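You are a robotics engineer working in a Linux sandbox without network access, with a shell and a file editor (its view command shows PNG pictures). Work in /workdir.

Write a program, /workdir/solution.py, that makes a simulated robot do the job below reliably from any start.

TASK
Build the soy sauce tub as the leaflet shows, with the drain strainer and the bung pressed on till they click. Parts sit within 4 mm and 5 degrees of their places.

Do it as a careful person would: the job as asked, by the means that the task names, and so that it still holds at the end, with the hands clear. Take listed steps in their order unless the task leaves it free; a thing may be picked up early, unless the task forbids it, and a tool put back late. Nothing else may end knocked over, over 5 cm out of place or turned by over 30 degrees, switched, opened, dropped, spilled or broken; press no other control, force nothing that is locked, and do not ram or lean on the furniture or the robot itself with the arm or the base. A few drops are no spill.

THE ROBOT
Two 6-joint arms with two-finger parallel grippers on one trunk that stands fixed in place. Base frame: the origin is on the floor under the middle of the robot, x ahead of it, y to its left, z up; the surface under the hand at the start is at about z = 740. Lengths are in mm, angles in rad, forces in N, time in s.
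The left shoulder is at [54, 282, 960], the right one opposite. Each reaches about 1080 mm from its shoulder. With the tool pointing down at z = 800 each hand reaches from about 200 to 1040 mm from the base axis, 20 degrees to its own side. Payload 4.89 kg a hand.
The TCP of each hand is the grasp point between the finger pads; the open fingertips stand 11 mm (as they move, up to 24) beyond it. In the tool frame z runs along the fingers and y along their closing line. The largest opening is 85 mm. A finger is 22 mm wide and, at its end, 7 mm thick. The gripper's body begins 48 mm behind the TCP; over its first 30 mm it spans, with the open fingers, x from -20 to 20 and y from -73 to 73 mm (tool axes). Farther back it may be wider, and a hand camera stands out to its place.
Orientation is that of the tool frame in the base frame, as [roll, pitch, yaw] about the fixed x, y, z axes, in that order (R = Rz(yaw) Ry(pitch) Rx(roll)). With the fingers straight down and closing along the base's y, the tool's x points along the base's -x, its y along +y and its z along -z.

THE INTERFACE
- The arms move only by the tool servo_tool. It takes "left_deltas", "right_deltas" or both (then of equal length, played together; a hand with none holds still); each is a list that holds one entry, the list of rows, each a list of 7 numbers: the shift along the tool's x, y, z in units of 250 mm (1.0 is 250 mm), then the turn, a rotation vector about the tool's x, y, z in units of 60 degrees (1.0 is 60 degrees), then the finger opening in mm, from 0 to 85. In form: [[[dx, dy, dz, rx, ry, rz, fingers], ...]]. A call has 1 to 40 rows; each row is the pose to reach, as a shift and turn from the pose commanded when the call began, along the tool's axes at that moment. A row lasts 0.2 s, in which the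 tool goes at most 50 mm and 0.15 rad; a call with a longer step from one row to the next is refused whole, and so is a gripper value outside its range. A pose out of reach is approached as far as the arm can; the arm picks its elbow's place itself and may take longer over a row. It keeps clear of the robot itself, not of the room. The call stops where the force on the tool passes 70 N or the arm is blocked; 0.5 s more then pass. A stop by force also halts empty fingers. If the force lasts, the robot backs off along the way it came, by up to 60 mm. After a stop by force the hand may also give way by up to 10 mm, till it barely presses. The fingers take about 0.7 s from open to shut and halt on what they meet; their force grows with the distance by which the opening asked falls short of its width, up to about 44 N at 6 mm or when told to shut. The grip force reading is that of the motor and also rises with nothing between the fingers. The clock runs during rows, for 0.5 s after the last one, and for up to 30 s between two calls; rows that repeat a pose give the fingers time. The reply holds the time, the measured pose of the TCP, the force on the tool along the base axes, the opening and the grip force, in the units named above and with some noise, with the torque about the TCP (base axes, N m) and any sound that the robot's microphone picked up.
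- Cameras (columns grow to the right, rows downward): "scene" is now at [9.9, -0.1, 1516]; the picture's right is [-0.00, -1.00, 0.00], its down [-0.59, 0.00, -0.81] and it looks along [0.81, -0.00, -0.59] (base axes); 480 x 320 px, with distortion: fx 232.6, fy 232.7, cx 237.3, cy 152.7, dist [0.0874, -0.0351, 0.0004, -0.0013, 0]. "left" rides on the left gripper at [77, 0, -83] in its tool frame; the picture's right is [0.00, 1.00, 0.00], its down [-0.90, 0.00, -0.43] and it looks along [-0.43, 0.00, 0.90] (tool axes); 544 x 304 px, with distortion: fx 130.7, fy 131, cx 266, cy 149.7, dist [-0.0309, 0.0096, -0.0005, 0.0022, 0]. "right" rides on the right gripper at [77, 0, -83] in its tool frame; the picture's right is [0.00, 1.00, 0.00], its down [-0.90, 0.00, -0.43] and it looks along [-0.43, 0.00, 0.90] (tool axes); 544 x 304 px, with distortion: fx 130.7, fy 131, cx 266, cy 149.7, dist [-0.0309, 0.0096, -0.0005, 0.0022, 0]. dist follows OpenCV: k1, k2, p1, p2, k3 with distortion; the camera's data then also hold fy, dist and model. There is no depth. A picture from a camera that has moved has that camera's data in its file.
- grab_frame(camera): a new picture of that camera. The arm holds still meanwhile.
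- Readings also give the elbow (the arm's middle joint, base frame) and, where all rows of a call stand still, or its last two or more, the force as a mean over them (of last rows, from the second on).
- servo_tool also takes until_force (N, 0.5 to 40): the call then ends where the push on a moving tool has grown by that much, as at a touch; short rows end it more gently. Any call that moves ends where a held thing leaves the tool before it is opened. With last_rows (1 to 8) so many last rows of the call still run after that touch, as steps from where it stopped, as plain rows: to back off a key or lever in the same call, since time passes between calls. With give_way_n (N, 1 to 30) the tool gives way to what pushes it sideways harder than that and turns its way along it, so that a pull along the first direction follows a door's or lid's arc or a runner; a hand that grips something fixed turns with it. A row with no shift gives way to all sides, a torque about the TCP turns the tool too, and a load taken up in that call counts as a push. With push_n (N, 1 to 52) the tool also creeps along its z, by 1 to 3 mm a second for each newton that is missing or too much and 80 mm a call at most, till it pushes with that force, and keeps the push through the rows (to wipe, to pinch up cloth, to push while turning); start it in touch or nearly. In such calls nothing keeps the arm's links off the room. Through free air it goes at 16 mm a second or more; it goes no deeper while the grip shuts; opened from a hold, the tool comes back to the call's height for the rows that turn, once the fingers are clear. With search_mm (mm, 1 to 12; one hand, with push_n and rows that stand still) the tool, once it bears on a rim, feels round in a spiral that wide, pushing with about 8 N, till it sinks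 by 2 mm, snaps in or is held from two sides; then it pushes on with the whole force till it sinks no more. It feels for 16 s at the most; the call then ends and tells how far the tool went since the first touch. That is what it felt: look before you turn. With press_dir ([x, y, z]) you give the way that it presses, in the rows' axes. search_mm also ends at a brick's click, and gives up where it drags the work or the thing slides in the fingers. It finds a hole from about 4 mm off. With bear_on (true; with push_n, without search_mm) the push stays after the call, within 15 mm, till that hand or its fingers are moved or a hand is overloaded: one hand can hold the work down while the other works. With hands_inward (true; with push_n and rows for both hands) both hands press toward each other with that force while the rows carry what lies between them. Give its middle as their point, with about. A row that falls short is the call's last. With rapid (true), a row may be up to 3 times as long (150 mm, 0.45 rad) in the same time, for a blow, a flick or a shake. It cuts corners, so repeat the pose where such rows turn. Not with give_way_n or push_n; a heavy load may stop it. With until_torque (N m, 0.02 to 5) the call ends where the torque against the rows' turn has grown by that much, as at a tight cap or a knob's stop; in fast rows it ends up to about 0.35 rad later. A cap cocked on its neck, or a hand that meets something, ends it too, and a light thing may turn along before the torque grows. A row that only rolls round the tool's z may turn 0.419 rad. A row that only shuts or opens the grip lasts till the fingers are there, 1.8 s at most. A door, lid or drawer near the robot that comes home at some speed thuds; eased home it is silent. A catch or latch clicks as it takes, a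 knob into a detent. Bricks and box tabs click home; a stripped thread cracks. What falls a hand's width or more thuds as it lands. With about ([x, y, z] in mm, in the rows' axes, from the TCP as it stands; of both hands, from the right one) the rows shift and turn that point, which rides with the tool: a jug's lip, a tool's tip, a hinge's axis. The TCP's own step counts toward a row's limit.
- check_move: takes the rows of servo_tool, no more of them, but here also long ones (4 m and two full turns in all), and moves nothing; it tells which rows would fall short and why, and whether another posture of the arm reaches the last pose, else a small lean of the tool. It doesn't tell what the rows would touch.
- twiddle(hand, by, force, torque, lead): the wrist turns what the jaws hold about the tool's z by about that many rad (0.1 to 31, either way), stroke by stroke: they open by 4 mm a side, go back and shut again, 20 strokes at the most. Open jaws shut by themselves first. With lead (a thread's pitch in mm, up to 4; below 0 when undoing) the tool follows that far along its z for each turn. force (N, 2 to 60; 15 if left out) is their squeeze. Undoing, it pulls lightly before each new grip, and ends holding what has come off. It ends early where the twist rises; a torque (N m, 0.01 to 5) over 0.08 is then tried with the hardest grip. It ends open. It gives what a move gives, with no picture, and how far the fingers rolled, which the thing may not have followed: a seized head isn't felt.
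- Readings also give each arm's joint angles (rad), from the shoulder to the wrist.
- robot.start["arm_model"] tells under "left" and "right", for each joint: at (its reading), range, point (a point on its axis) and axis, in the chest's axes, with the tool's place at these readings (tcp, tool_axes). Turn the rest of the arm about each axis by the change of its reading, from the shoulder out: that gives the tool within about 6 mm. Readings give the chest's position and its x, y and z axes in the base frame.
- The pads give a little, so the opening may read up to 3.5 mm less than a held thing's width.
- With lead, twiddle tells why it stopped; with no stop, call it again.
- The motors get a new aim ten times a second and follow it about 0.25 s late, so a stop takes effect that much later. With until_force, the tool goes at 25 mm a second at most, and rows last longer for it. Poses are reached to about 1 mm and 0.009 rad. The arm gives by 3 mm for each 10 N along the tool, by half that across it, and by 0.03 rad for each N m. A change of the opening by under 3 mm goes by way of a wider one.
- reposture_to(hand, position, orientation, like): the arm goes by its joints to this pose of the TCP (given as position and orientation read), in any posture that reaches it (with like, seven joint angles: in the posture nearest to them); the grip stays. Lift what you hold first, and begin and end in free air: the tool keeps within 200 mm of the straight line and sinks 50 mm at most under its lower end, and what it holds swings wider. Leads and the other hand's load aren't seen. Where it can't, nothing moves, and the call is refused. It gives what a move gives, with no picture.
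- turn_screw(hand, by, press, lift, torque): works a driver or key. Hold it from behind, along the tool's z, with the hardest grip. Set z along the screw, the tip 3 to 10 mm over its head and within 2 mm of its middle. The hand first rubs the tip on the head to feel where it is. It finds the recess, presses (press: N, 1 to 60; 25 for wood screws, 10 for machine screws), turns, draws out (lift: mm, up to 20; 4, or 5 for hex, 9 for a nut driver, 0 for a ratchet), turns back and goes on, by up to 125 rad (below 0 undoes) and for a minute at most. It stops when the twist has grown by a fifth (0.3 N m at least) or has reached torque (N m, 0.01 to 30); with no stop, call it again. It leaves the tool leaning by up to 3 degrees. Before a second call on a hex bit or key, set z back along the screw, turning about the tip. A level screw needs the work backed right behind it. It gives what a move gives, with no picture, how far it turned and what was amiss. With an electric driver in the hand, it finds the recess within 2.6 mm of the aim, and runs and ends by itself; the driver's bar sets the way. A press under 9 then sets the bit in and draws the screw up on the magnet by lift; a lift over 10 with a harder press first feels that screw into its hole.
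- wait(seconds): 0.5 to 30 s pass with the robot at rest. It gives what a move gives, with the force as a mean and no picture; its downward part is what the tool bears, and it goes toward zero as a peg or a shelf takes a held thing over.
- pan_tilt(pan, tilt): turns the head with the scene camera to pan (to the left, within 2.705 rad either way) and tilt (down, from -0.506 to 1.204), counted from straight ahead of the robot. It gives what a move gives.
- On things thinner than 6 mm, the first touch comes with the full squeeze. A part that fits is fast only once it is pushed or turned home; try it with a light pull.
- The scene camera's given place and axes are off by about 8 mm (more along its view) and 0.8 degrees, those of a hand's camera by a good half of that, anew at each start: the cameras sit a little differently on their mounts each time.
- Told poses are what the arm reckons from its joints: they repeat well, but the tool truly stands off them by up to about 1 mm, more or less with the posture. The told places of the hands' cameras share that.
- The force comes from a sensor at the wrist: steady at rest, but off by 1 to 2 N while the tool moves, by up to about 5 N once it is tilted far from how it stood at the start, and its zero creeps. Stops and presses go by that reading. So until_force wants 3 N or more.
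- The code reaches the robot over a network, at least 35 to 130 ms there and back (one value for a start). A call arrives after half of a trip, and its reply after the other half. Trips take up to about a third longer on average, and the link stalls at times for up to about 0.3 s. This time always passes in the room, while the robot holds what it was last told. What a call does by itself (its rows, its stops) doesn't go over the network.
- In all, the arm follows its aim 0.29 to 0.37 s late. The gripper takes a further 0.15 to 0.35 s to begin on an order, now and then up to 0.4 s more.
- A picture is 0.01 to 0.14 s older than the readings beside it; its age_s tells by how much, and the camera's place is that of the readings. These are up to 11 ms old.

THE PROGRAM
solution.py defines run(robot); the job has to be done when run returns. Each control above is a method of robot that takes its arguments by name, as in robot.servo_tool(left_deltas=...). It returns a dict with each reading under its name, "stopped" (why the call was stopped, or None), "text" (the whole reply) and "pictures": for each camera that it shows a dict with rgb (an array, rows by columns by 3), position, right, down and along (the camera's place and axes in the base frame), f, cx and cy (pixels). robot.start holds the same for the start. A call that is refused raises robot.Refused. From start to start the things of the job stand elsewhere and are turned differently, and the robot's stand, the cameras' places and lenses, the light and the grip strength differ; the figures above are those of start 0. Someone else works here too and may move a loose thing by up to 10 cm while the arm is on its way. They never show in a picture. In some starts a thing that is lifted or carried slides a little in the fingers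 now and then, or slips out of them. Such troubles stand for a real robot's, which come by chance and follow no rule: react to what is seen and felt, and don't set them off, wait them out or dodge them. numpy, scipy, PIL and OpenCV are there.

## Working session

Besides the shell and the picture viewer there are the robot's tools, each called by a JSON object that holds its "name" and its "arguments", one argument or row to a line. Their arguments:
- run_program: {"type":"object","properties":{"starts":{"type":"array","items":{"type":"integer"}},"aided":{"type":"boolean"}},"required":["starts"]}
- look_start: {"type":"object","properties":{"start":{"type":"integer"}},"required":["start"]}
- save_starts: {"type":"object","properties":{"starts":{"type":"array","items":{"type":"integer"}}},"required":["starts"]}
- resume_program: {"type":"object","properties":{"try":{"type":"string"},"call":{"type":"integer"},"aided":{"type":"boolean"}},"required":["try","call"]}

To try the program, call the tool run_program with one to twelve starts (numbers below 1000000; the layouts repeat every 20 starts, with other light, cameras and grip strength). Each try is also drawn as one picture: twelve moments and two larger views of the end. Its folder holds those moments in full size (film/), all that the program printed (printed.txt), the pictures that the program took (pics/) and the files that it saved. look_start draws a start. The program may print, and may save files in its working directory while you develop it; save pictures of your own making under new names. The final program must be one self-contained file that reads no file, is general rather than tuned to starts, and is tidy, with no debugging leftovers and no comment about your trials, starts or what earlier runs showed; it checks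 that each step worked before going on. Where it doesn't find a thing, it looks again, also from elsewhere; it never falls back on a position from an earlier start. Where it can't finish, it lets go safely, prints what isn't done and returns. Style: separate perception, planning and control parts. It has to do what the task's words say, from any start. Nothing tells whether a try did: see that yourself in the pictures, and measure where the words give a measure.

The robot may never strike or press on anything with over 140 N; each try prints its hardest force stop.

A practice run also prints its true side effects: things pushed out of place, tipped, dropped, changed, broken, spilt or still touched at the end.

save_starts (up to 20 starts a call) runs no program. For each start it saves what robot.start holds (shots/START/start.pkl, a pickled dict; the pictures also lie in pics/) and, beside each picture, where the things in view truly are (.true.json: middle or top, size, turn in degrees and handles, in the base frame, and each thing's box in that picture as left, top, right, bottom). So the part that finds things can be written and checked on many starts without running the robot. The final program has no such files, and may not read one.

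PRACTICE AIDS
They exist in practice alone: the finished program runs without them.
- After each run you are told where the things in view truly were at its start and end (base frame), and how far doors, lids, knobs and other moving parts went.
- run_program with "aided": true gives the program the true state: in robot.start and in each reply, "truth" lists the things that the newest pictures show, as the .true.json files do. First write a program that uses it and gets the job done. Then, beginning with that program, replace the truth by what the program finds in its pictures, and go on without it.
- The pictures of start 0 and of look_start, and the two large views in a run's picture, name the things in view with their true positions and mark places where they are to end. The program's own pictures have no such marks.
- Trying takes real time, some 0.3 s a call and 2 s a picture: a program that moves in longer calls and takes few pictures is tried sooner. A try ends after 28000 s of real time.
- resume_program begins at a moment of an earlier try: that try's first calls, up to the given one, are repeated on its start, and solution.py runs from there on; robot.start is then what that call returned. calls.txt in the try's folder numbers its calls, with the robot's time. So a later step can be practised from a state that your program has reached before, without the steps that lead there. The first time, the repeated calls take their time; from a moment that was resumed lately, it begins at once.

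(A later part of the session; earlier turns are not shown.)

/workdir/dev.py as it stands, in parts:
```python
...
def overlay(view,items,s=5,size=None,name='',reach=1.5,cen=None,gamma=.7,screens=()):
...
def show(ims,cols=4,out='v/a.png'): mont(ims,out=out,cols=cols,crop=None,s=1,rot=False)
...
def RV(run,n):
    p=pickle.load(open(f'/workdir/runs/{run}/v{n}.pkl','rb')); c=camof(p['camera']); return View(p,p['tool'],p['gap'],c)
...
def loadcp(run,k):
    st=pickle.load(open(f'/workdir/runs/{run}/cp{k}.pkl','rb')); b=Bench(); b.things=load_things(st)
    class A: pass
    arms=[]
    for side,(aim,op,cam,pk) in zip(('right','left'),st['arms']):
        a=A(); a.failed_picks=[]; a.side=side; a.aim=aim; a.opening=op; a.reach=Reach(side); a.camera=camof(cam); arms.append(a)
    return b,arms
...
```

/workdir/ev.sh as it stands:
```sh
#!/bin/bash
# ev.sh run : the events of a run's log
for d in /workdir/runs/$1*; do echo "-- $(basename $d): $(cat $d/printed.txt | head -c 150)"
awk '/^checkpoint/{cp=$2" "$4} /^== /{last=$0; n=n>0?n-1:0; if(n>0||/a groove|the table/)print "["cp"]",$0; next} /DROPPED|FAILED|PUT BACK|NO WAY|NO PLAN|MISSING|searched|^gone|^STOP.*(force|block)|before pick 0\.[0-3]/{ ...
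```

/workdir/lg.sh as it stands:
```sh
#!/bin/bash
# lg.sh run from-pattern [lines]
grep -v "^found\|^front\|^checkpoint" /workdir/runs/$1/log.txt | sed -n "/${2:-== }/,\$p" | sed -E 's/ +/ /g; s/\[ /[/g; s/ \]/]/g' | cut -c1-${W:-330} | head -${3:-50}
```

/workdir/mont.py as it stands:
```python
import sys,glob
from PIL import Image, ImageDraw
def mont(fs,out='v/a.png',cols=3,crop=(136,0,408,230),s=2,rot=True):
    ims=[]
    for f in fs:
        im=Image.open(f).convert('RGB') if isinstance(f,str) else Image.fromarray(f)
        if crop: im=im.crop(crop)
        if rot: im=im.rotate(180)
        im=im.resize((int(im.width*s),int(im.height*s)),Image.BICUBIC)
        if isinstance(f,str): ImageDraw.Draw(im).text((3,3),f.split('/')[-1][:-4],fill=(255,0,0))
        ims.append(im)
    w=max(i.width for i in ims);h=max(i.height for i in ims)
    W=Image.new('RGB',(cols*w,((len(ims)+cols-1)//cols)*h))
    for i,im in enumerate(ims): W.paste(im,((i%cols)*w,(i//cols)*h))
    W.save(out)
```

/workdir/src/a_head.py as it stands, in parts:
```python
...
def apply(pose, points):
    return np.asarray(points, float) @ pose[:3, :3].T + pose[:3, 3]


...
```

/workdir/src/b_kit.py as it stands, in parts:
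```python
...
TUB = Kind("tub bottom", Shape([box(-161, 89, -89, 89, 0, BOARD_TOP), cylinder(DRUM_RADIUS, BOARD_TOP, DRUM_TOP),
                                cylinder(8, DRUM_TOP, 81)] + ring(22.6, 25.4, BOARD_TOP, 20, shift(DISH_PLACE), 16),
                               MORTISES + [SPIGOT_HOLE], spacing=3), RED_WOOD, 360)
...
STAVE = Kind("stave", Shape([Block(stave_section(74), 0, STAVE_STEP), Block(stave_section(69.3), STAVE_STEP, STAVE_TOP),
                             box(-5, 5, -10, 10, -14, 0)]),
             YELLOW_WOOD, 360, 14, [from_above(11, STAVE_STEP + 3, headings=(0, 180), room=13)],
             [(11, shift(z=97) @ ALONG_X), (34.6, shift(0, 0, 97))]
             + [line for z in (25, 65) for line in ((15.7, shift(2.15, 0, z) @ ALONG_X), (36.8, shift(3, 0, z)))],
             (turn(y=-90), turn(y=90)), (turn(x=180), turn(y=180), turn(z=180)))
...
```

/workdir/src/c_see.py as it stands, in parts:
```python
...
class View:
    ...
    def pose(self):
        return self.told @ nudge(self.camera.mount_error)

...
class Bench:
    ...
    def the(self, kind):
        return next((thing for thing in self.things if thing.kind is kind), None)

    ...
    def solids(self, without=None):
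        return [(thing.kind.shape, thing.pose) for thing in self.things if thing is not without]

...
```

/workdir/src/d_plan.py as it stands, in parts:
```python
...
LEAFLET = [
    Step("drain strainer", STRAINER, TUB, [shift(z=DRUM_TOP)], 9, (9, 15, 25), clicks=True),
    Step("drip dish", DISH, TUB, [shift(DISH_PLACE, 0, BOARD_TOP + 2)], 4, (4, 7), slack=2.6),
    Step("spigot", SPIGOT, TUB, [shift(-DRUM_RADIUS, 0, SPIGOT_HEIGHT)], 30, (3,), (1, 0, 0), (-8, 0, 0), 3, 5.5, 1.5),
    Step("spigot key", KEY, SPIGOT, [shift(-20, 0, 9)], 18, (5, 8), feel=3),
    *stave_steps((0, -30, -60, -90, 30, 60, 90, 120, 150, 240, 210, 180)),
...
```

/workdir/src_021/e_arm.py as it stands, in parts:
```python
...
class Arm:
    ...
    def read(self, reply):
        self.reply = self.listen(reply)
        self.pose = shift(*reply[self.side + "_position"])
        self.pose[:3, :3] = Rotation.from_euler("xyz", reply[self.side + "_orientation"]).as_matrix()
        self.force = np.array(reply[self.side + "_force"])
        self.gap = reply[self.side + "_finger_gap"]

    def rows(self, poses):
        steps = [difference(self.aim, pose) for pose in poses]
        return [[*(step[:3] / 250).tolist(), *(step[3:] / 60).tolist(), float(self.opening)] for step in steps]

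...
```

{"name": "run_program", "arguments": {
  "starts": [28,29,30,31,32,33,34,35,36,37]
}}

```text
start 28: the program ran to its end; ended at 594 s after 295 calls; force stops 0; side effects: none; picture: runs/025_start28/film.png
truly, at the start (base frame, mm): tub bottom middle [825.0, -35.0, 780.0], turned -94.0 degrees; stave middle [817.0, 350.0, 812.0], turned -88.0 degrees; stave middle [818.0, 302.0, 812.0], turned -88.0 degrees; stave middle [820.0, 254.0, 812.0], turned -88.0 degrees; stave middle [821.0, 206.0, 812.0], turned -88.0 degrees; stave middle [822.0, 158.0, 812.0], turned -88.0 degrees; stave middle [824.0, 110.0, 812.0], turned -88.0 degrees; stave middle [912.0, 353.0, 812.0], turned -88.0 degrees; stave middle [913.0, 305.0, 812.0], turned -88.0 degrees; stave middle [915.0, 257.0, 812.0], turned -88.0 degrees; stave middle [916.0, 209.0, 812.0], turned -88.0 degrees; stave middle [917.0, 161.0, 812.0], turned -88.0 degrees; stave middle [919.0, 113.0, 812.0], turned -88.0 degrees; broad hoop middle [871.0, -263.0, 763.0], turned -90.0 degrees; narrow hoop middle [701.0, -263.0, 758.0], turned -90.0 degrees; drip dish middle [741.0, 128.0, 757.0], turned -88.0 degrees
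truly, at the end (base frame, mm): tub bottom middle [825.0, -35.0, 780.0], turned -94.0 degrees; stave middle [824.0, -92.0, 860.0], turned 146.0 degrees; stave middle [802.0, -66.0, 860.0], turned 116.0 degrees; stave middle [795.0, -32.0, 860.0], turned 86.0 degrees; stave middle [806.0, 0.0, 860.0], turned 56.0 degrees; stave middle [832.0, 22.0, 860.0], turned 26.0 degrees; broad hoop middle [862.0, -37.0, 825.0], turned -65.0 degrees; narrow hoop middle [860.0, -36.0, 902.0], turned -79.0 degrees; drip dish middle [736.0, -28.0, 763.0], turned -92.0 degrees; wooden tap middle [769.0, -30.0, 783.0], turned -95.0 degrees; tap key middle [758.0, -30.0, 793.0], turned -94.0 degrees; tub lid middle [861.0, -36.0, 932.0], turned -94.0 degrees; bung middle [861.0, -36.0, 933.0], turned -77.0 degrees; hoop board middle [788.0, -325.0, 754.0], turned -90.0 degrees
The tub is built.

start 29: the program ran to its end; ended at 1026 s after 482 calls; force stops 0; side effects: none; picture: runs/025_start29/film.png
truly, at the start (base frame, mm): tub bottom middle [836.0, -68.0, 780.0], turned -89.0 degrees; stave middle [820.0, 355.0, 812.0], turned -90.0 degrees; stave middle [820.0, 307.0, 812.0], turned -90.0 degrees; stave middle [820.0, 259.0, 812.0], turned -90.0 degrees; stave middle [820.0, 211.0, 812.0], turned -90.0 degrees; stave middle [820.0, 163.0, 812.0], turned -90.0 degrees; stave middle [820.0, 115.0, 812.0], turned -90.0 degrees; stave middle [915.0, 355.0, 812.0], turned -90.0 degrees; stave middle [915.0, 307.0, 812.0], turned -90.0 degrees; stave middle [915.0, 259.0, 812.0], turned -90.0 degrees; stave middle [915.0, 211.0, 812.0], turned -90.0 degrees; stave middle [915.0, 163.0, 812.0], turned -90.0 degrees; stave middle [915.0, 115.0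, 812.0], turned -90.0 degrees; broad hoop middle [871.0, -263.0, 763.0], turned -90.0 degrees; narrow hoop middle [701.0, -263.0, 758.0], turned -90.0 degrees; drip dish middle [738.0, 135.0, 757.0], turned -90.0 degrees
truly, at the end (base frame, mm): tub bottom middle [836.0, -68.0, 780.0], turned -89.0 degrees; stave middle [806.0, -68.0, 860.0], turned 91.0 degrees; stave middle [840.0, -125.0, 860.0], turned 151.0 degrees; stave middle [816.0, -101.0, 860.0], turned 121.0 degrees; stave middle [814.0, -36.0, 860.0], turned 61.0 degrees; stave middle [871.0, -2.0, 860.0], turned 1.0 degrees; stave middle [838.0, -11.0, 860.0], turned 31.0 degrees; broad hoop middle [873.0, -68.0, 825.0], turned -62.0 degrees; narrow hoop middle [872.0, -66.0, 902.0], turned -72.0 degrees; drip dish middle [748.0, -71.0, 763.0], turned -86.0 degrees; wooden tap middle [780.0, -69.0, 783.0], turned -90.0 degrees; tap key middle [769.0, -69.0, 793.0], turned -89.0 degrees; tub lid middle [873.0, -68.0, 931.0], turned -89.0 degrees; bung middle [873.0, -68.0, 933.0], turned -59.0 degrees; hoop board middle [788.0, -325.0, 754.0], turned -90.0 degrees
The tub is built.

start 30: the program ran to its end; ended at 698 s after 334 calls; force stops 0; side effects: none; picture: runs/025_start30/film.png
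truly, at the start (base frame, mm): tub bottom middle [835.0, -62.0, 780.0], turned -94.0 degrees; stave middle [820.0, 355.0, 812.0], turned -90.0 degrees; stave middle [820.0, 307.0, 812.0], turned -90.0 degrees; stave middle [820.0, 259.0, 812.0], turned -90.0 degrees; stave middle [820.0, 211.0, 812.0], turned -90.0 degrees; stave middle [820.0, 163.0, 812.0], turned -90.0 degrees; stave middle [820.0, 115.0, 812.0], turned -90.0 degrees; stave middle [915.0, 355.0, 812.0], turned -90.0 degrees; stave middle [915.0, 307.0, 812.0], turned -90.0 degrees; stave middle [915.0, 259.0, 812.0], turned -90.0 degrees; stave middle [915.0, 211.0, 812.0], turned -90.0 degrees; stave middle [915.0, 163.0, 812.0], turned -90.0 degrees; stave middle [915.0, 115.0, 812.0], turned -90.0 degrees; broad hoop middle [871.0, -263.0, 763.0], turned -90.0 degrees; narrow hoop middle [701.0, -263.0, 758.0], turned -90.0 degrees; drip dish middle [738.0, 135.0, 757.0], turned -90.0 degrees
truly, at the end (base frame, mm): tub bottom middle [835.0, -62.0, 780.0], turned -94.0 degrees; stave middle [834.0, -119.0, 860.0], turned 146.0 degrees; stave middle [812.0, -93.0, 860.0], turned 115.0 degrees; stave middle [806.0, -60.0, 860.0], turned 85.0 degrees; stave middle [817.0, -28.0, 860.0], turned 55.0 degrees; stave middle [876.0, 0.0, 860.0], turned -4.0 degrees; stave middle [843.0, -6.0, 860.0], turned 26.0 degrees; broad hoop middle [872.0, -66.0, 825.0], turned -36.0 degrees; narrow hoop middle [870.0, -65.0, 902.0], turned -80.0 degrees; drip dish middle [746.0, -55.0, 763.0], turned -95.0 degrees; wooden tap middle [779.0, -57.0, 783.0], turned -96.0 degrees; tap key middle [768.0, -56.0, 793.0], turned -94.0 degrees; tub lid middle [872.0, -64.0, 932.0], turned -94.0 degrees; bung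 middle [872.0, -64.0, 933.0], turned -95.0 degrees; hoop board middle [788.0, -325.0, 754.0], turned -90.0 degrees
The tub is built.

start 31: the program ran to its end; ended at 619 s after 299 calls; force stops 0; side effects: none; picture: runs/025_start31/film.png
truly, at the start (base frame, mm): tub bottom middle [807.0, -30.0, 780.0], turned -92.0 degrees; stave middle [820.0, 355.0, 812.0], turned -90.0 degrees; stave middle [820.0, 307.0, 812.0], turned -90.0 degrees; stave middle [820.0, 259.0, 812.0], turned -90.0 degrees; stave middle [820.0, 211.0, 812.0], turned -90.0 degrees; stave middle [820.0, 163.0, 812.0], turned -90.0 degrees; stave middle [820.0, 115.0, 812.0], turned -90.0 degrees; stave middle [915.0, 355.0, 812.0], turned -90.0 degrees; stave middle [915.0, 307.0, 812.0], turned -90.0 degrees; stave middle [915.0, 259.0, 812.0], turned -90.0 degrees; stave middle [915.0, 211.0, 812.0], turned -90.0 degrees; stave middle [915.0, 163.0, 812.0], turned -90.0 degrees; stave middle [915.0, 115.0, 812.0], turned -90.0 degrees; broad hoop middle [871.0, -263.0, 763.0], turned -90.0 degrees; narrow hoop middle [701.0, -263.0, 758.0], turned -90.0 degrees; drip dish middle [738.0, 135.0, 757.0], turned -90.0 degrees
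truly, at the end (base frame, mm): tub bottom middle [806.0, -30.0, 780.0], turned -92.0 degrees; stave middle [807.0, -87.0, 860.0], turned 147.0 degrees; stave middle [784.0, -62.0, 860.0], turned 118.0 degrees; stave middle [777.0, -28.0, 860.0], turned 87.0 degrees; stave middle [787.0, 4.0, 860.0], turned 58.0 degrees; stave middle [811.0, 27.0, 860.0], turned 28.0 degrees; broad hoop middle [841.0, -31.0, 825.0], turned -63.0 degrees; narrow hoop middle [842.0, -30.0, 902.0], turned -77.0 degrees; drip dish middle [720.0, -27.0, 763.0], turned -90.0 degrees; wooden tap middle [749.0, -28.0, 783.0], turned -93.0 degrees; tap key middle [738.0, -27.0, 793.0], turned -92.0 degrees; tub lid middle [843.0, -32.0, 932.0], turned -92.0 degrees; bung middle [843.0, -32.0, 933.0], turned -47.0 degrees; hoop board middle [788.0, -325.0, 754.0], turned -90.0 degrees
The tub is built.

start 32: the program ran to its end; ended at 5583 s after 2592 calls; force stops 0; side effects: none; picture: runs/025_start32/film.png
truly, at the start (base frame, mm): tub bottom middle [790.0, -73.0, 780.0], turned -90.0 degrees; stave middle [820.0, 355.0, 812.0], turned -90.0 degrees; stave middle [820.0, 307.0, 812.0], turned -90.0 degrees; stave middle [820.0, 259.0, 812.0], turned -90.0 degrees; stave middle [820.0, 211.0, 812.0], turned -90.0 degrees; stave middle [820.0, 163.0, 812.0], turned -90.0 degrees; stave middle [820.0, 115.0, 812.0], turned -90.0 degrees; stave middle [915.0, 355.0, 812.0], turned -90.0 degrees; stave middle [915.0, 307.0, 812.0], turned -90.0 degrees; stave middle [915.0, 259.0, 812.0], turned -90.0 degrees; stave middle [915.0, 211.0, 812.0], turned -90.0 degrees; stave middle [915.0, 163.0, 812.0], turned -90.0 degrees; stave middle [915.0, 115.0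, 812.0], turned -90.0 degrees; broad hoop middle [871.0, -263.0, 763.0], turned -90.0 degrees; narrow hoop middle [701.0, -263.0, 758.0], turned -90.0 degrees; drip dish middle [738.0, 135.0, 757.0], turned -90.0 degrees
truly, at the end (base frame, mm): tub bottom middle [791.0, -75.0, 780.0], turned -90.0 degrees; stave middle [827.0, -138.0, 860.0], turned 180.0 degrees; stave middle [792.0, -137.0, 864.0], turned 150.0 degrees; stave middle [824.0, -102.0, 830.0], turned 101.0 degrees; stave middle [860.0, -131.0, 860.0], turned -152.0 degrees; stave middle [764.0, -76.0, 860.0], turned 90.0 degrees; stave middle [771.0, -43.0, 860.0], turned 61.0 degrees; stave middle [794.0, -17.0, 860.0], turned 30.0 degrees; broad hoop middle [826.0, -76.0, 825.0], turned -120.0 degrees; narrow hoop middle [832.0, -70.0, 902.0], turned -82.0 degrees; drip dish middle [702.0, -75.0, 763.0], turned -90.0 degrees; wooden tap middle [735.0, -75.0, 783.0], turned -89.0 degrees; tap key middle [723.0, -75.0, 793.0], turned -87.0 degrees; tub lid middle [836.0, -63.0, 937.0], turned 16.0 degrees; bung middle [836.0, -63.0, 939.0], turned -119.0 degrees; hoop board middle [788.0, -325.0, 754.0], turned -90.0 degrees
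Stopped: too much went wrong. Not done: bung.

start 33: the program ran to its end; ended at 715 s after 331 calls; force stops 0; side effects: none; picture: runs/025_start33/film.png
truly, at the start (base frame, mm): tub bottom middle [834.0, -74.0, 780.0], turned -90.0 degrees; stave middle [820.0, 355.0, 812.0], turned -90.0 degrees; stave middle [820.0, 307.0, 812.0], turned -90.0 degrees; stave middle [820.0, 259.0, 812.0], turned -90.0 degrees; stave middle [820.0, 211.0, 812.0], turned -90.0 degrees; stave middle [820.0, 163.0, 812.0], turned -90.0 degrees; stave middle [820.0, 115.0, 812.0], turned -90.0 degrees; stave middle [915.0, 355.0, 812.0], turned -90.0 degrees; stave middle [915.0, 307.0, 812.0], turned -90.0 degrees; stave middle [915.0, 259.0, 812.0], turned -90.0 degrees; stave middle [915.0, 211.0, 812.0], turned -90.0 degrees; stave middle [915.0, 163.0, 812.0], turned -90.0 degrees; stave middle [915.0, 115.0, 812.0], turned -90.0 degrees; broad hoop middle [871.0, -263.0, 763.0], turned -90.0 degrees; narrow hoop middle [701.0, -263.0, 758.0], turned -90.0 degrees; drip dish middle [738.0, 135.0, 757.0], turned -90.0 degrees
truly, at the end (base frame, mm): tub bottom middle [834.0, -74.0, 780.0], turned -90.0 degrees; stave middle [837.0, -131.0, 860.0], turned 150.0 degrees; stave middle [813.0, -107.0, 860.0], turned 120.0 degrees; stave middle [804.0, -74.0, 860.0], turned 90.0 degrees; stave middle [680.0, -12.0, 755.0], turned 138.0 degrees; stave middle [870.0, -8.0, 860.0], turned 0.0 degrees; stave middle [837.0, -17.0, 860.0], turned 30.0 degrees; broad hoop middle [870.0, -74.0, 825.0], turned -60.0 degrees; narrow hoop middle [869.0, -73.0, 902.0], turned -76.0 degrees; drip dish middle [745.0, -75.0, 763.0], turned -89.0 degrees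; wooden tap middle [777.0, -74.0, 783.0], turned -91.0 degrees; tap key middle [765.0, -74.0, 793.0], turned -89.0 degrees; tub lid middle [870.0, -72.0, 932.0], turned -91.0 degrees; bung middle [870.0, -72.0, 933.0], turned -79.0 degrees; hoop board middle [788.0, -325.0, 754.0], turned -90.0 degrees
The tub is built.

start 34: the program ran to its end; ended at 810 s after 397 calls; force stops 0; side effects: none; picture: runs/025_start34/film.png
truly, at the start (base frame, mm): tub bottom middle [837.0, -65.0, 780.0], turned -93.0 degrees; stave middle [820.0, 355.0, 812.0], turned -90.0 degrees; stave middle [820.0, 307.0, 812.0], turned -90.0 degrees; stave middle [820.0, 259.0, 812.0], turned -90.0 degrees; stave middle [820.0, 211.0, 812.0], turned -90.0 degrees; stave middle [820.0, 163.0, 812.0], turned -90.0 degrees; stave middle [820.0, 115.0, 812.0], turned -90.0 degrees; stave middle [915.0, 355.0, 812.0], turned -90.0 degrees; stave middle [915.0, 307.0, 812.0], turned -90.0 degrees; stave middle [915.0, 259.0, 812.0], turned -90.0 degrees; stave middle [915.0, 211.0, 812.0], turned -90.0 degrees; stave middle [915.0, 163.0, 812.0], turned -90.0 degrees; stave middle [915.0, 115.0, 812.0], turned -90.0 degrees; broad hoop middle [871.0, -263.0, 763.0], turned -90.0 degrees; narrow hoop middle [701.0, -263.0, 758.0], turned -90.0 degrees; drip dish middle [738.0, 135.0, 757.0], turned -90.0 degrees
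truly, at the end (base frame, mm): tub bottom middle [837.0, -65.0, 780.0], turned -93.0 degrees; stave middle [838.0, -122.0, 860.0], turned 147.0 degrees; stave middle [814.0, -97.0, 860.0], turned 116.0 degrees; stave middle [808.0, -63.0, 860.0], turned 87.0 degrees; stave middle [1032.0, 266.0, 748.0], turned -48.0 degrees; stave middle [877.0, -1.0, 860.0], turned -3.0 degrees; stave middle [844.0, -8.0, 860.0], turned 26.0 degrees; broad hoop middle [872.0, -67.0, 825.0], turned -99.0 degrees; narrow hoop middle [872.0, -68.0, 902.0], turned -77.0 degrees; drip dish middle [749.0, -61.0, 763.0], turned -92.0 degrees; wooden tap middle [781.0, -62.0, 783.0], turned -93.0 degrees; tap key middle [770.0, -61.0, 793.0], turned -93.0 degrees; tub lid middle [874.0, -67.0, 932.0], turned -93.0 degrees; bung middle [874.0, -67.0, 933.0], turned -79.0 degrees; hoop board middle [788.0, -325.0, 754.0], turned -90.0 degrees
The tub is built.

start 35: the program ran to its end; ended at 611 s after 295 calls; force stops 0; side effects: none; picture: runs/025_start35/film.png
truly, at the start (base frame, mm): tub bottom middle [836.0, -71.0, 780.0], turned -92.0 degrees; stave middle [820.0, 355.0, 812.0], turned -90.0 degrees; stave middle [820.0, 307.0, 812.0], turned -90.0 degrees; stave middle [820.0, 259.0, 812.0], turned -90.0 degrees; stave middle [820.0, 211.0, 812.0], turned -90.0 degrees; stave middle [820.0, 163.0, 812.0], turned -90.0 degrees; stave middle [820.0, 115.0, 812.0], turned -90.0 degrees; stave middle [915.0, 355.0, 812.0], turned -90.0 degrees; stave middle [915.0, 307.0, 812.0], turned -90.0 degrees; stave middle [915.0, 259.0, 812.0], turned -90.0 degrees; stave middle [915.0, 211.0, 812.0], turned -90.0 degrees; stave middle [915.0, 163.0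, 812.0], turned -90.0 degrees; stave middle [915.0, 115.0, 812.0], turned -90.0 degrees; broad hoop middle [871.0, -263.0, 763.0], turned -90.0 degrees; narrow hoop middle [701.0, -263.0, 758.0], turned -90.0 degrees; drip dish middle [738.0, 135.0, 757.0], turned -90.0 degrees
truly, at the end (base frame, mm): tub bottom middle [836.0, -70.0, 780.0], turned -92.0 degrees; stave middle [837.0, -127.0, 860.0], turned 148.0 degrees; stave middle [814.0, -102.0, 860.0], turned 118.0 degrees; stave middle [806.0, -69.0, 860.0], turned 88.0 degrees; stave middle [816.0, -37.0, 860.0], turned 58.0 degrees; stave middle [874.0, -6.0, 860.0], turned -2.0 degrees; stave middle [840.0, -14.0, 860.0], turned 28.0 degrees; broad hoop middle [873.0, -71.0, 825.0], turned -63.0 degrees; narrow hoop middle [870.0, -72.0, 902.0], turned -78.0 degrees; drip dish middle [747.0, -67.0, 763.0], turned -90.0 degrees; wooden tap middle [779.0, -69.0, 783.0], turned -92.0 degrees; tap key middle [768.0, -69.0, 793.0], turned -92.0 degrees; tub lid middle [871.0, -71.0, 932.0], turned -92.0 degrees; bung middle [871.0, -71.0, 933.0], turned -78.0 degrees; hoop board middle [788.0, -325.0, 754.0], turned -90.0 degrees
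The tub is built.

start 36: the program ran to its end; ended at 694 s after 349 calls; force stops 0; side effects: none; picture: runs/025_start36/film.png
truly, at the start (base frame, mm): tub bottom middle [799.0, -43.0, 780.0], turned -80.0 degrees; stave middle [820.0, 355.0, 812.0], turned -90.0 degrees; stave middle [820.0, 307.0, 812.0], turned -90.0 degrees; stave middle [820.0, 259.0, 812.0], turned -90.0 degrees; stave middle [820.0, 211.0, 812.0], turned -90.0 degrees; stave middle [820.0, 163.0, 812.0], turned -90.0 degrees; stave middle [820.0, 115.0, 812.0], turned -90.0 degrees; stave middle [915.0, 355.0, 812.0], turned -90.0 degrees; stave middle [915.0, 307.0, 812.0], turned -90.0 degrees; stave middle [915.0, 259.0, 812.0], turned -90.0 degrees; stave middle [915.0, 211.0, 812.0], turned -90.0 degrees; stave middle [915.0, 163.0, 812.0], turned -90.0 degrees; stave middle [915.0, 115.0, 812.0], turned -90.0 degrees; broad hoop middle [871.0, -263.0, 763.0], turned -90.0 degrees; narrow hoop middle [701.0, -263.0, 758.0], turned -90.0 degrees; drip dish middle [738.0, 135.0, 757.0], turned -90.0 degrees
truly, at the end (base frame, mm): tub bottom middle [799.0, -43.0, 780.0], turned -80.0 degrees; stave middle [784.0, -79.0, 860.0], turned 129.0 degrees; stave middle [792.0, 13.0, 860.0], turned 40.0 degrees; stave middle [770.0, -49.0, 860.0], turned 100.0 degrees; stave middle [772.0, -14.0, 860.0], turned 70.0 degrees; stave middle [823.0, 28.0, 860.0], turned 11.0 degrees; broad hoop middle [833.0, -36.0, 825.0], turned -66.0 degrees; narrow hoop middle [834.0, -37.0, 902.0], turned -81.0 degrees; drip dish middle [711.0, -59.0, 763.0], turned -96.0 degrees; wooden tap middle [743.0, -54.0, 783.0], turned -78.0 degrees; tap key middle [733.0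, -56.0, 793.0], turned -80.0 degrees; tub lid middle [836.0, -36.0, 932.0], turned -80.0 degrees; bung middle [836.0, -36.0, 933.0], turned -80.0 degrees; hoop board middle [788.0, -325.0, 754.0], turned -90.0 degrees
The tub is built.

start 37: the program ran to its end; ended at 607 s after 296 calls; force stops 0; side effects: none; picture: runs/025_start37/film.png
truly, at the start (base frame, mm): tub bottom middle [809.0, -34.0, 780.0], turned -87.0 degrees; stave middle [820.0, 355.0, 812.0], turned -90.0 degrees; stave middle [820.0, 307.0, 812.0], turned -90.0 degrees; stave middle [820.0, 259.0, 812.0], turned -90.0 degrees; stave middle [820.0, 211.0, 812.0], turned -90.0 degrees; stave middle [820.0, 163.0, 812.0], turned -90.0 degrees; stave middle [820.0, 115.0, 812.0], turned -90.0 degrees; stave middle [915.0, 355.0, 812.0], turned -90.0 degrees; stave middle [915.0, 307.0, 812.0], turned -90.0 degrees; stave middle [915.0, 259.0, 812.0], turned -90.0 degrees; stave middle [915.0, 211.0, 812.0], turned -90.0 degrees; stave middle [915.0, 163.0, 812.0], turned -90.0 degrees; stave middle [915.0, 115.0, 812.0], turned -90.0 degrees; broad hoop middle [871.0, -263.0, 763.0], turned -90.0 degrees; narrow hoop middle [701.0, -263.0, 758.0], turned -90.0 degrees; drip dish middle [738.0, 135.0, 757.0], turned -90.0 degrees
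truly, at the end (base frame, mm): tub bottom middle [809.0, -34.0, 780.0], turned -87.0 degrees; stave middle [816.0, -91.0, 860.0], turned 153.0 degrees; stave middle [791.0, -68.0, 860.0], turned 123.0 degrees; stave middle [780.0, -36.0, 860.0], turned 93.0 degrees; stave middle [787.0, -3.0, 860.0], turned 64.0 degrees; stave middle [809.0, 22.0, 860.0], turned 34.0 degrees; stave middle [875.0, 26.0, 860.0], turned -27.0 degrees; stave middle [841.0, 34.0, 860.0], turned 3.0 degrees; broad hoop middle [847.0, -32.0, 825.0], turned -57.0 degrees; narrow hoop middle [845.0, -31.0, 902.0], turned -72.0 degrees; drip dish middle [721.0, -40.0, 763.0], turned -103.0 degrees; wooden tap middle [753.0, -38.0, 783.0], turned -86.0 degrees; tap key middle [742.0, -39.0, 793.0], turned -87.0 degrees; tub lid middle [845.0, -33.0, 932.0], turned -86.0 degrees; bung middle [845.0, -33.0, 933.0], turned -87.0 degrees; hoop board middle [788.0, -325.0, 754.0], turned -90.0 degrees
The tub is built.
```

```bash
cd /workdir
for s in 29 30 31 33 34 36; do W=100 ./ev.sh 025_start$s; done; W=100 ./ev.sh 025_start32 | head -40
```

```text
-- 025_start29: The tub is built.
[5 108] == stave 2 right [818. 164.4] 45.00 11 222.60
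 DROPPED [855. 63.8 917.9]
 searched stave 0.77 [820.9 167.1 811.8] 0.00 -0.39 3
[6 133] == stave 2 right [818. 167.1] 45.00 11 241.70
[12 208] == stave 8 left [913.1 117.4] 40.00 11 430.10
 DROPPED [914.7 117.2 782.4] 
 searched stave 0.76 [910.3 88.2 812.7] 33.45 0.24 3
[13 231] == stave 8 left [911.5 114.4] 50.00 11 475.00
[15 256] == stave 10 left [818.2 356.3] 25.00 11 530.00
 DROPPED [820.2 -89. 945.9]
 searched stave 0.75 [876.1 57.1 746.8] 91.84 23.06 3
[16 283] == the table left [828.7 65.1] 120.00 36.80 593.90
 searched stave 0.84 [788.2 454.6 747.9] 89.66 168.04 3
[17 312] == a groove left [740.2 454.6] 70.00 36.80 652.00
[19 357] == stave 11 left [816.1 126.7] 35.00 11 765.00
 PICK FAILED [0.1 0.6 10.8] [-0.2 -0.2 1.2]
 searched stave 0.64 [806.6 126.7 825.3] 0.00 -171.31 3
[20 379] == stave 11 left [912.8 356.6] 25.00 11 807.60
[26 458] == bung left [662.4 166.] 25.00 28 952.30
 searched bung 0.90 [872.5 -67.3 932.1] 0.00 31.30 3
-- 025_start30: The tub is built.
[0 32] == drain strainer right [903.9 -411.8] 10.00 36 26.40
 before pick 0.38 106 [0.6 0.2 -0. 0. 0. 0.]
 searched drain strainer 0.72 [920.7 -365.4 762.2] 0.00 172.15 3
[1 53] == drain strainer right [920.7 -365.4] 5.00 36 105.60
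-- 025_start31: The tub is built.
-- 025_start33: The tub is built.
-- 025_start34: The tub is built.
[12 194] == stave 9 left [913.4 306.6] 0.00 11 377.20
 DROPPED [891. 202.6 947.9]
 searched stave 0.38 [901.1 -39.6 928.4] 71.88 -166.51 3
 searched stave 0.48 [678.2 294.7 837.3] 26.19 170.70 3
 MISSING ['stave']
 searched stave 0.45 [579. -393.8 755.5] 88.82 179.16 2
 searched stave 0.40 [581.8 -342.4 753.4] 85.54 -1.94 2
 MISSING ['stave']
 searched stave 0.64 [821. -33.8 860.1] 0.00 144.92 3
[13 277] == stave 10 left [818.3 306.7] 35.00 11 568.70
[16 315] == broad hoop right [870.2 -263.9] 0.00 3 522.50
 DROPPED [870.9 -263.8 947.2]
 searched broad hoop 0.71 [850.3 -241.7 763.4] 0.00 -113.91 3
[17 340] == broad hoop right [850.3 -241.7] 0.00 3 699.70
-- 025_start36: The tub is built.
[0 32] == drain strainer right [762.1 -370.5] 35.00 36 26.60
 PICK FAILED [0.4 0. 0.6] [-1. -0.2 0.1]
 searched drain strainer 0.82 [902.5 -412.9 763.4] 0.00 3.65 3
[1 57] == drain strainer right [902.5 -412.9] 5.00 36 113.00
[7 141] == stave 3 right [818.3 163.5] 40.00 11 277.40
 DROPPED [827.6 106.2 905.9]
 searched stave 0.82 [820.9 167.1 812.8] 0.00 -0.19 3
[8 166] == stave 3 right [818.3 167.1] 45.00 11 295.50
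-- 025_start32: Stopped: too much went wrong. Not done: bung.
[18 275] == lid left [700.7 296.5] 20.00 12 523.40
 PUT BACK
[19 333] == lid left [702.4 294.7] 20.00 12 713.80
 PUT BACK
[20 391] == lid left [702.5 295.6] 20.00 12 865.30
 PUT BACK
[21 451] == lid left [701.2 296.8] 30.00 12 1025.00
[22 466] == bung left [663.4 166.] 20.00 28 1065.30
 searched bung 0.90 [828.6 -72.4 938.1] 4.24 -170.18 3
[23 500] == bung right [828.8 -72.6] 5.00 28 1129.20
 PUT BACK
[24 565] == bung right [829.3 -72.4] 5.00 28 1276.90
 PUT BACK
[25 636] == bung right [828.7 -70.9] 10.00 28 1447.00
 PUT BACK
[26 689] == bung right [828.3 -69.5] 5.00 28 1544.80
 PUT BACK
[27 747] == bung right [827.9 -71.2] 10.00 28 1665.10
 PUT BACK
[28 812] == bung right [828.8 -73.8] 10.00 28 1810.70
 PUT BACK
[29 862] == bung right [827.5 -72.7] 5.00 28 1889.30
 PUT BACK
[30 923] == bung right [829.3 -74.2] 25.00 28 2018.70
 PUT BACK
[31 988] == bung right [831.4 -72.7] 25.00 28 2166.20
 PUT BACK
[32 1060] == bung right [830.3 -72.5] 25.00 28 2337.90
 PUT BACK
[33 1128] == bung right [830.9 -70.9] 30.00 28 2506.70
 PUT BACK
[34 1196] == bung right [829.7 -70.1] 30.00 28 2677.10
 PUT BACK
[35 1263] == bung right [829.2 -68.5] 10.00 28 2824.20
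 PUT BACK
[36 1291] == bung left [828. -70.6] 20.00 28 1101.20
 PUT BACK
[37 1361] == bung left [830.6 -70.2] 25.00 28 3034.00
 PUT BACK
```

```bash
cd /workdir
ls -la --time-style=full-iso runs/025_start*/printed.txt runs/025_start*/v0.pkl | awk '{print $7,$9}' | cut -c1-8,19-; W=130 ./lg.sh 025_start33 "== stave 8" 48
```

```text
02:04:50 runs/025_start28/printed.txt
01:51:03 runs/025_start28/v0.pkl
02:15:28 runs/025_start29/printed.txt
01:50:09 runs/025_start29/v0.pkl
02:08:01 runs/025_start30/printed.txt
01:50:36 runs/025_start30/v0.pkl
02:05:19 runs/025_start31/printed.txt
01:50:08 runs/025_start31/v0.pkl
07:30:32 runs/025_start32/printed.txt
01:50:08 runs/025_start32/v0.pkl
02:08:49 runs/025_start33/printed.txt
01:50:36 runs/025_start33/v0.pkl
02:08:54 runs/025_start34/printed.txt
01:50:33 runs/025_start34/v0.pkl
02:04:51 runs/025_start35/printed.txt
01:50:09 runs/025_start35/v0.pkl
02:06:54 runs/025_start36/printed.txt
01:51:02 runs/025_start36/v0.pkl
02:04:52 runs/025_start37/printed.txt
01:50:35 runs/025_start37/v0.pkl
== stave 8 left [912.2 114.3] 40.00 11 351.90
 view 48 356.40
before pick 0.72 248 [1.4 0.5 0.1 0. 0. 0.]
gripped 10.90 [0.1 0.7 -1.1] [-0.6 -0.5 0.5]
lifted True 18.27 [0.1 0. -0.1]
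 view 49 368.70
in hand 0.66 [1.2 0.3 1.2 0.1 -0.3 -0.3]
tub 0.83 [-0.1 -0.3 0.1 -0. 0. 0.1]
mouth 4 [0.3 -0.2 -0.1] [-0.1 0.1 -1.5]
push 10 1.01 [0.5 -0.1 1.] [0.9 0.1 -0.2]
push 16 0.91 [0.2 -0.5 0.9] [-0.4 1.4 13.8]
 view 50 378.90
tub 0.93 [0. -0.1 0.3 -0. -0. 0.]
after stave 0.82 233 [-0.5 0. 0.5 0.4 0.2 -0.9]
== stave 9 left [912.8 306.3] 0.00 11 378.90
 view 51 382.90
before pick 0.91 234 [0.3 1.1 -0.1 0. 0. 0.]
gripped 10.90 [-0.3 0. -0.3] [-0.2 -0.5 0.9]
lifted True 18.94 [-0.5 -0.5 -0.9]
 view 52 398.80
in hand 0.58 [2. -0.5 0.5 -0.4 -0.7 0.3]
SLID? 0.84 [2.7 -21.2 -11.8 -11.8 -1.1 2.1]
tub 0.82 [0.7 -0. 0.6 0.1 0.2 -0.3]
 view 53 401.00
in hand 0.57 [-1.4 2. 0.6 0.3 0.6 -0.2]
SLID? 0.57 [-1.4 2. 0.6 0.3 0.6 -0.2]
tub 0.81 [0.3 -0.2 0.2 0.1 0.1 -0.2]
mouth 4 [0.2 0.5 -0.3] [-0.3 -0.5 1.]
push 10 -0.19 [-0.2 0.7 -0.2] [0.1 -0.5 1.5]
 view 54 409.10
tub 0.73 [-0. 0.3 0.4 -0. 0.1 0.]
after stave 0.82 169 [-0. -0.3 -0.5 0.6 0.3 1.1]
== stave 10 left [818. 354.6] 35.00 11 409.10
 view 55 417.40
before pick 0.83 106 [0.3 -0.8 -0. 0. 0. 0.]
gripped 11.20 [-0.2 -0.5 0.3] [0.6 -1.3 0.7]
lifted True 19.06 [0.5 -1.6 0.1]
 view 56 430.60
in hand 0.68 [-0.6 -0.3 1. -0.2 0.3 0.]
tub 0.75 [-0.3 1. 0.7 -0.1 -0. 0.3]
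mouth 4 [-0.3 0.6 -0.3] [-1.2 0.3 -1.5]
push 10 0.96 [0.1 -0.1 1.] [0.2 0.2 -0.2]
push 16 0.76 [-0.4 0.1 0.8] [-0.1 0.8 12.7]
 view 57 440.60
tub 0.81 [0.2 -0. 0.5 -0. -0. -0.]
after stave 0.71 239 [0.1 -0.4 0.1 0.5 0.4 0.2]
== stave 11 left [817.8 306.6] 25.00 11 440.60
 view 58 445.90
```

```bash
cd /workdir; W=130 ./lg.sh 025_start32 "== stave 9" 75 | grep -v "^tub\|^lifted\|^gripped"
```

```text
== stave 9 left [913.8 307.] 0.00 11 406.50
 view 51 410.30
before pick 0.86 234 [-0.1 0.1 0. 0. 0. -0.]
 view 52 426.90
in hand 0.75 [-0. -1.5 0.3 -0.6 -0.1 0.2]
mouth 4 [-0. 0.4 -0.4] [0. -0.3 0.3]
push 10 0.19 [-0.4 0.1 0.2] [0.6 -0.5 0.7]
 view 53 434.60
after stave 0.90 172 [-0.1 -0.2 -0.5 0.3 0.5 0.8]
== stave 10 left [818.7 259.2] 15.00 11 434.60
 view 54 442.50
before pick 0.66 129 [0.8 -0.6 0. 0. 0. -0.]
 view 55 455.60
in hand 0.78 [-0.5 -0.1 0.7 -0.2 0.2 0.1]
mouth 4 [0.7 0.4 -0.4] [-0.3 0.1 0.3]
push 10 0.14 [0.4 0.1 0.1] [0.1 -0.4 1.6]
 view 56 463.40
after stave 0.87 233 [0.1 -0.7 0.3 0.6 0.1 0.]
== stave 11 left [818.6 211.2] 25.00 11 463.40
 view 57 468.90
before pick 0.72 245 [0.7 0.1 0. 0. 0. -0.]
 view 58 481.10
in hand 0.56 [-0.2 -0.1 0.6 -0.2 -0.1 0.1]
SLID? 0.71 [-1.6 11. -2.4 7.1 0.5 0.5]
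 view 59 483.10
in hand 0.65 [-0.2 -0.3 0.2 -0.1 0.1 0.2]
SLID? 0.83 [-1. 6.6 -12.5 4.5 0.2 1.4]
 view 60 485.30
in hand 0.78 [0.2 0.1 0.1 0. -0. 0.3]
mouth 4 [-0.1 -0.7 0.] [0. -0.6 0.7]
push 10 -1.99 [-0. -0.6 -2.] [0.5 -0.6 1.2]
 view 61 492.90
after stave 0.62 226 [0.7 -1.8 -0.1 2.2 -0.1 0.2]
== stave 12 left [913.9 355.] 5.00 11 492.90
 view 62 496.90
before pick 0.77 234 [0.4 -0. 0. 0. 0. -0.]
 view 63 511.00
in hand 0.79 [-0.2 -0.6 0.5 0.1 -0. 0.3]
mouth 4 [-0.2 -0. 0.] [-0.2 -0.8 0.7]
push 10 0.41 [0.1 0.9 0.4] [0.4 -0.4 2.]
 view 64 519.10
after stave 0.71 174 [0.5 0.2 -0.8 0.3 -0.1 -0.]
== broad hoop right [870.8 -261.8] 0.00 3 282.60
 view 65 527.20
before pick 0.82 284 [-0.4 -1.1 0.6 0. 0. -0.7]
 view 66 537.40
in hand 0.70 [-0.8 0.2 -0.8 0.4 0.1 -0.1]
SLID? 0.70 [-0.8 0.2 -0.8 0.4 0.1 -0.1]
mouth 4 [-0.3 -0.8 -0.4] [-0.5 -0.3 -2.2]
push 4 0.35 [-0.2 -0.9 0.3] [-0.7 0.6 -1.8]
 view 67 545.80
after broad hoop 0.87 97 [-1.1 -1. 0.3 0.7 -0.4 -0.]
== narrow hoop right [700.2 -262.6] 0.00 3 545.80
```

```bash
cd /workdir; cat > /tmp/u.py <<'E'
exec(open('/workdir/dev.py').read())
ims=[]
for run,ns,cp,step in (('025_start33',(52,53,54,56),14,12),('025_start32',(58,59,60,61),16,14)):
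    b,_=loadcp(run,cp); seat=b.the(TUB).pose@LEAFLET[step].places[0]
    for n in ns:
        v=RV(run,n); ims.append(overlay(v,[(STAVE.shape,seat)],2.2,(330,400),f'{run[4:]} {n}',cen=apply(seat,(0,0,75)),screens=[s for s in b.solids() if np.linalg.norm(s[1]-seat)>3]))
show(ims,4)
E
python /tmp/u.py
```

```text
(no output)
```

View /workdir/v/a.png

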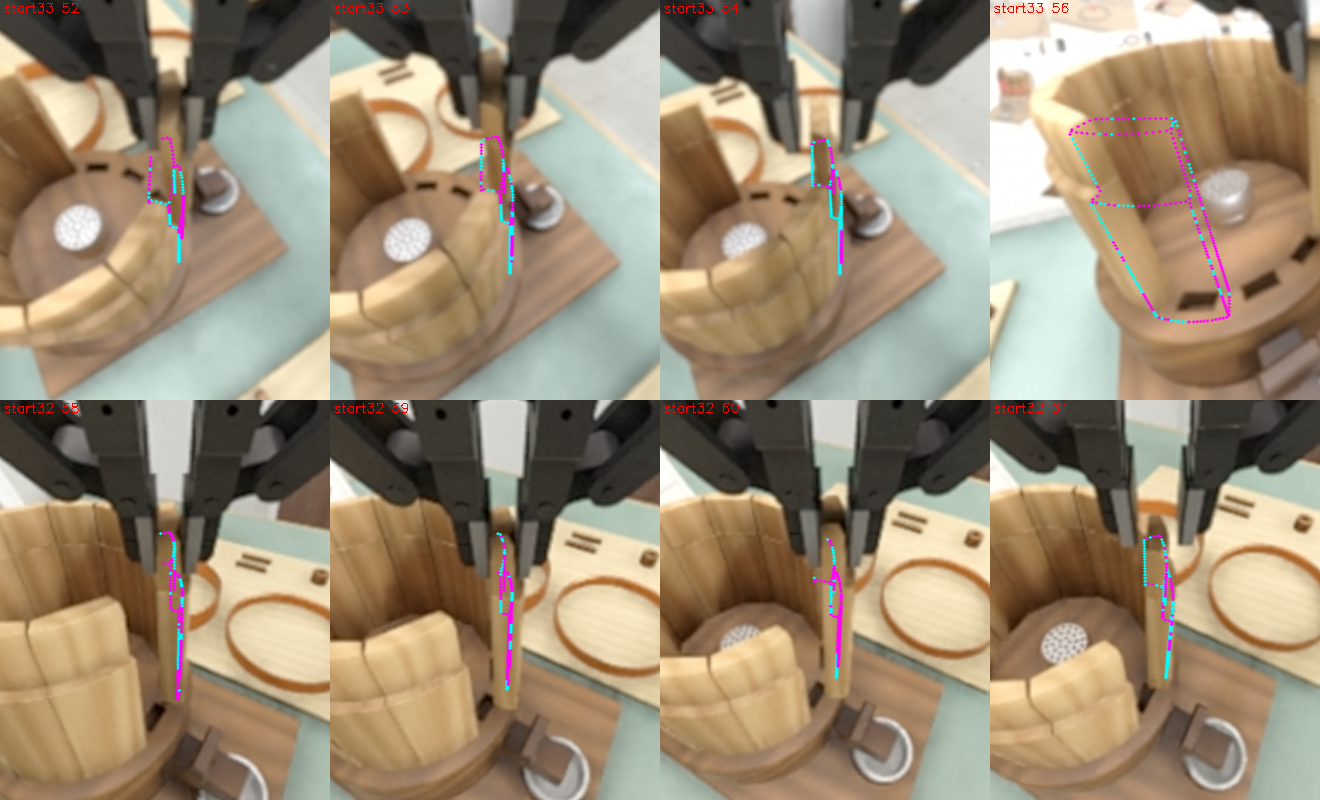

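```bash
cd /workdir; cat > /tmp/s.py <<'E'
import glob,re,numpy as np
np.set_printoptions(precision=1,suppress=True,linewidth=200)
num=lambda s:[float(x) for x in re.findall(r'-?\d+\.?\d*',s)]
N=0; rows=[]
for f in sorted(glob.glob('/workdir/runs/0(19|2[0-5])*/log.txt'.replace('0(19|2[0-5])','0[12][0-9]'))):
    run=f.split('/')[-2]
    if run<'019': continue
    for blk in open(f).read().split('\n== ')[1:]:
        L=blk.split('\n')
        if not L[0].startswith('stave') : continue
        h=num(L[0]); lean,w=h[-3],h[-2]
        ih=[l for l in L if l.startswith('in hand')]; sl=[l for l in L if l.startswith('SLID')]
        if not ih: continue
        N+=1
        push=[num(l)[1] for l in L if l.startswith('push')]; se=[num(l)[:3] for l in L if l.startswith('SEARCH')]
        aft=[num(l) for l in L if l.startswith('after')]
        first=num(ih[0]); s=num(sl[0]) if sl else None
        jumped=s is not None and s[0]>first[0]+.01
        rows.append((lean,w,first[0],jumped,len(se),push[-1] if push else np.nan))
        if jumped or se or (push and abs(push[-1])>2): print(run[2:],L[0][:8],'lean',lean,'w',w,'first',first[0],np.array(first[1:4]),'| SLID',np.array(s) if jumped else '-','| push',np.array(push),len(se),'| after',aft[0][0] if aft else None)
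R=np.array(rows); print(N)
for lo,hi in ((0,10),(10,20),(20,30),(30,40),(40,70)):
    m=(R[:,0]>=lo)&(R[:,0]<hi)&(R[:,1]==11); print(lo,hi,m.sum(),'sup %.2f'%R[m,2].mean(),'low',(R[m,2]<.65).sum(),'jumped',R[m,3].sum(),'search',(R[m,4]>0).sum(),'final push mean %.1f sd %.1f'%(np.nanmean(R[m,5]),np.nanstd(R[m,5])))
E
python /tmp/s.py
```

```text
0_start14 stave 2  lean 45.0 w 11.0 first 0.72 [0.3 1.  1.2] | SLID - | push [13.5 13.6 -0.3] 1 | after 0.83
0_start14 stave 9  lean 0.0 w 11.0 first 0.67 [ 0.2 -2.6  0.1] | SLID - | push [15.3  2.   2. ] 0 | after 0.82
0_start18 stave 1  lean 40.0 w 11.0 first 0.74 [-0.3  0.5  0.8] | SLID - | push [12.9 12.6 -1.2] 1 | after 0.79
0_start18 stave 7  lean 30.0 w 11.0 first 0.71 [-0.1 -1.1  0.1] | SLID - | push [13.7 13.2 -0.1] 1 | after 0.86
0_start24 stave 4  lean 35.0 w 11.0 first 0.74 [-0.3 -1.2  0.4] | SLID - | push [13.5 11.7 11.8 -1.9] 1 | after 0.78
0_start24 stave 10 lean 35.0 w 11.0 first 0.77 [-0.1 -1.7  0.6] | SLID - | push [13.  12.1 -2.8] 1 | after 0.81
0_start24 stave 11 lean 10.0 w 11.0 first 0.81 [-0.5 -1.2  0.1] | SLID - | push [13.3 11.4 11.4 -2.3] 1 | after 0.88
1_start19 stave 1  lean 50.0 w 11.0 first 0.58 [ 0.6 -0.6  0.3] | SLID [ 0.8  0.2 -2.5  2.5  1.6  0.3  1.7] | push [1.4 1.  0.6] 0 | after 0.77
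1_start19 stave 7  lean 30.0 w 11.0 first 0.82 [-1.2 -3.   0.7] | SLID - | push [-2.] 0 | after 0.85
1_start19 stave 8  lean 35.0 w 11.0 first 0.76 [-0.7 -0.6  0.4] | SLID - | push [10.  -2.2] 0 | after 0.78
1_start21 stave 5  lean 25.0 w 11.0 first 0.64 [-0.2  1.8  0.1] | SLID [ 0.8 -0.2  5.3 -1.9  0.8 -0.3  0.2] | push [10.3 10.1  7.1  6.6  6.3 -1.8] 1 | after 0.45
1_start21 stave 5  lean 45.0 w 11.0 first 0.62 [0.2 2.8 1.5] | SLID [ 0.8 -0.1 17.6  0.5  9.8 -0.2 -1.6] | push [ 4.7 -1.4] 0 | after 0.55
1_start21 stave 6  lean 30.0 w 11.0 first 0.74 [-0.5 -0.1  0.2] | SLID - | push [13.2 11.7 11.6 11.3 11.3 11.7 11.7 -1.9] 2 | after 0.88
1_start21 stave 7  lean 25.0 w 11.0 first 0.78 [-0.   0.3  0.5] | SLID - | push [13.  11.5 10.6 -2.5] 1 | after 0.88
1_start22 stave 2  lean 40.0 w 11.0 first 0.7 [ 0.8 -0.9  0.8] | SLID - | push [14.8 14.6  0.9  0.6] 1 | after 0.79
1_start26 stave 8  lean 30.0 w 11.0 first 0.7 [ 0.6 -0.7 -0.1] | SLID - | push [18.2 17.9  4.1  3.8] 1 | after 0.88
4_start21 stave 5  lean 40.0 w 15.7 first 0.57 [-0.5  0.5  0.9] | SLID - | push [ 1.3  0.8 -5.9] 0 | after 0.76
5_start29 stave 11 lean 25.0 w 11.0 first 0.68 [-1.3  0.8 -0.2] | SLID - | push [13.9 12.2 -1.8] 1 | after 0.79
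5_start30 stave 6  lean 30.0 w 11.0 first 0.7 [ 1.  -0.9 -0.1] | SLID - | push [14.5 13.6 -0.6] 1 | after 0.82
5_start30 stave 10 lean 35.0 w 11.0 first 0.69 [-0.7 -1.3  0.7] | SLID - | push [14.2 14.  12.7 12.5 12.5 12.2 11.7 11.7 12.7 12.7 -0.5] 3 | after 0.77
5_start32 stave 11 lean 25.0 w 11.0 first 0.56 [-0.2 -0.1  0.6] | SLID [ 0.7 -1.6 11.  -2.4  7.1  0.5  0.5] | push [-2.] 0 | after 0.62
5_start33 stave 9  lean 0.0 w 11.0 first 0.58 [ 2.  -0.5  0.5] | SLID [  0.8   2.7 -21.2 -11.8 -11.8  -1.1   2.1] | push [-0.2] 0 | after 0.82
5_start33 stave 12 lean 15.0 w 11.0 first 0.64 [-0.4  0.7  0.3] | SLID [ 0.8 -1.  11.3 -2.1  6.9  0.8  0.5] | push [10.  10.   9.7  9.7 10.6 10.6  9.6  9.6  9.7  9.6  8.8  8.7  9.4  9.4 -4.4] 4 | after 0.8
5_start34 stave 3  lean 50.0 w 11.0 first 0.72 [ 0.7 -2.  -0.3] | SLID - | push [4.  3.5 3.4] 0 | after 0.75
5_start37 stave 12 lean 5.0 w 11.0 first 0.93 [-1.  -0.7 -0.3] | SLID - | push [12.6 12.4 -1.4] 1 | after 0.8
269
0 10 35 sup 0.80 low 1 jumped 1.0 search 1 final push mean -0.3 sd 0.6
10 20 22 sup 0.77 low 1 jumped 1.0 search 2 final push mean -0.4 sd 1.0
20 30 39 sup 0.75 low 3 jumped 2.0 search 3 final push mean -0.0 sd 0.9
30 40 84 sup 0.74 low 1 jumped 0.0 search 7 final push mean 0.2 sd 0.9
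40 70 70 sup 0.73 low 5 jumped 2.0 search 3 final push mean 0.3 sd 0.6
```

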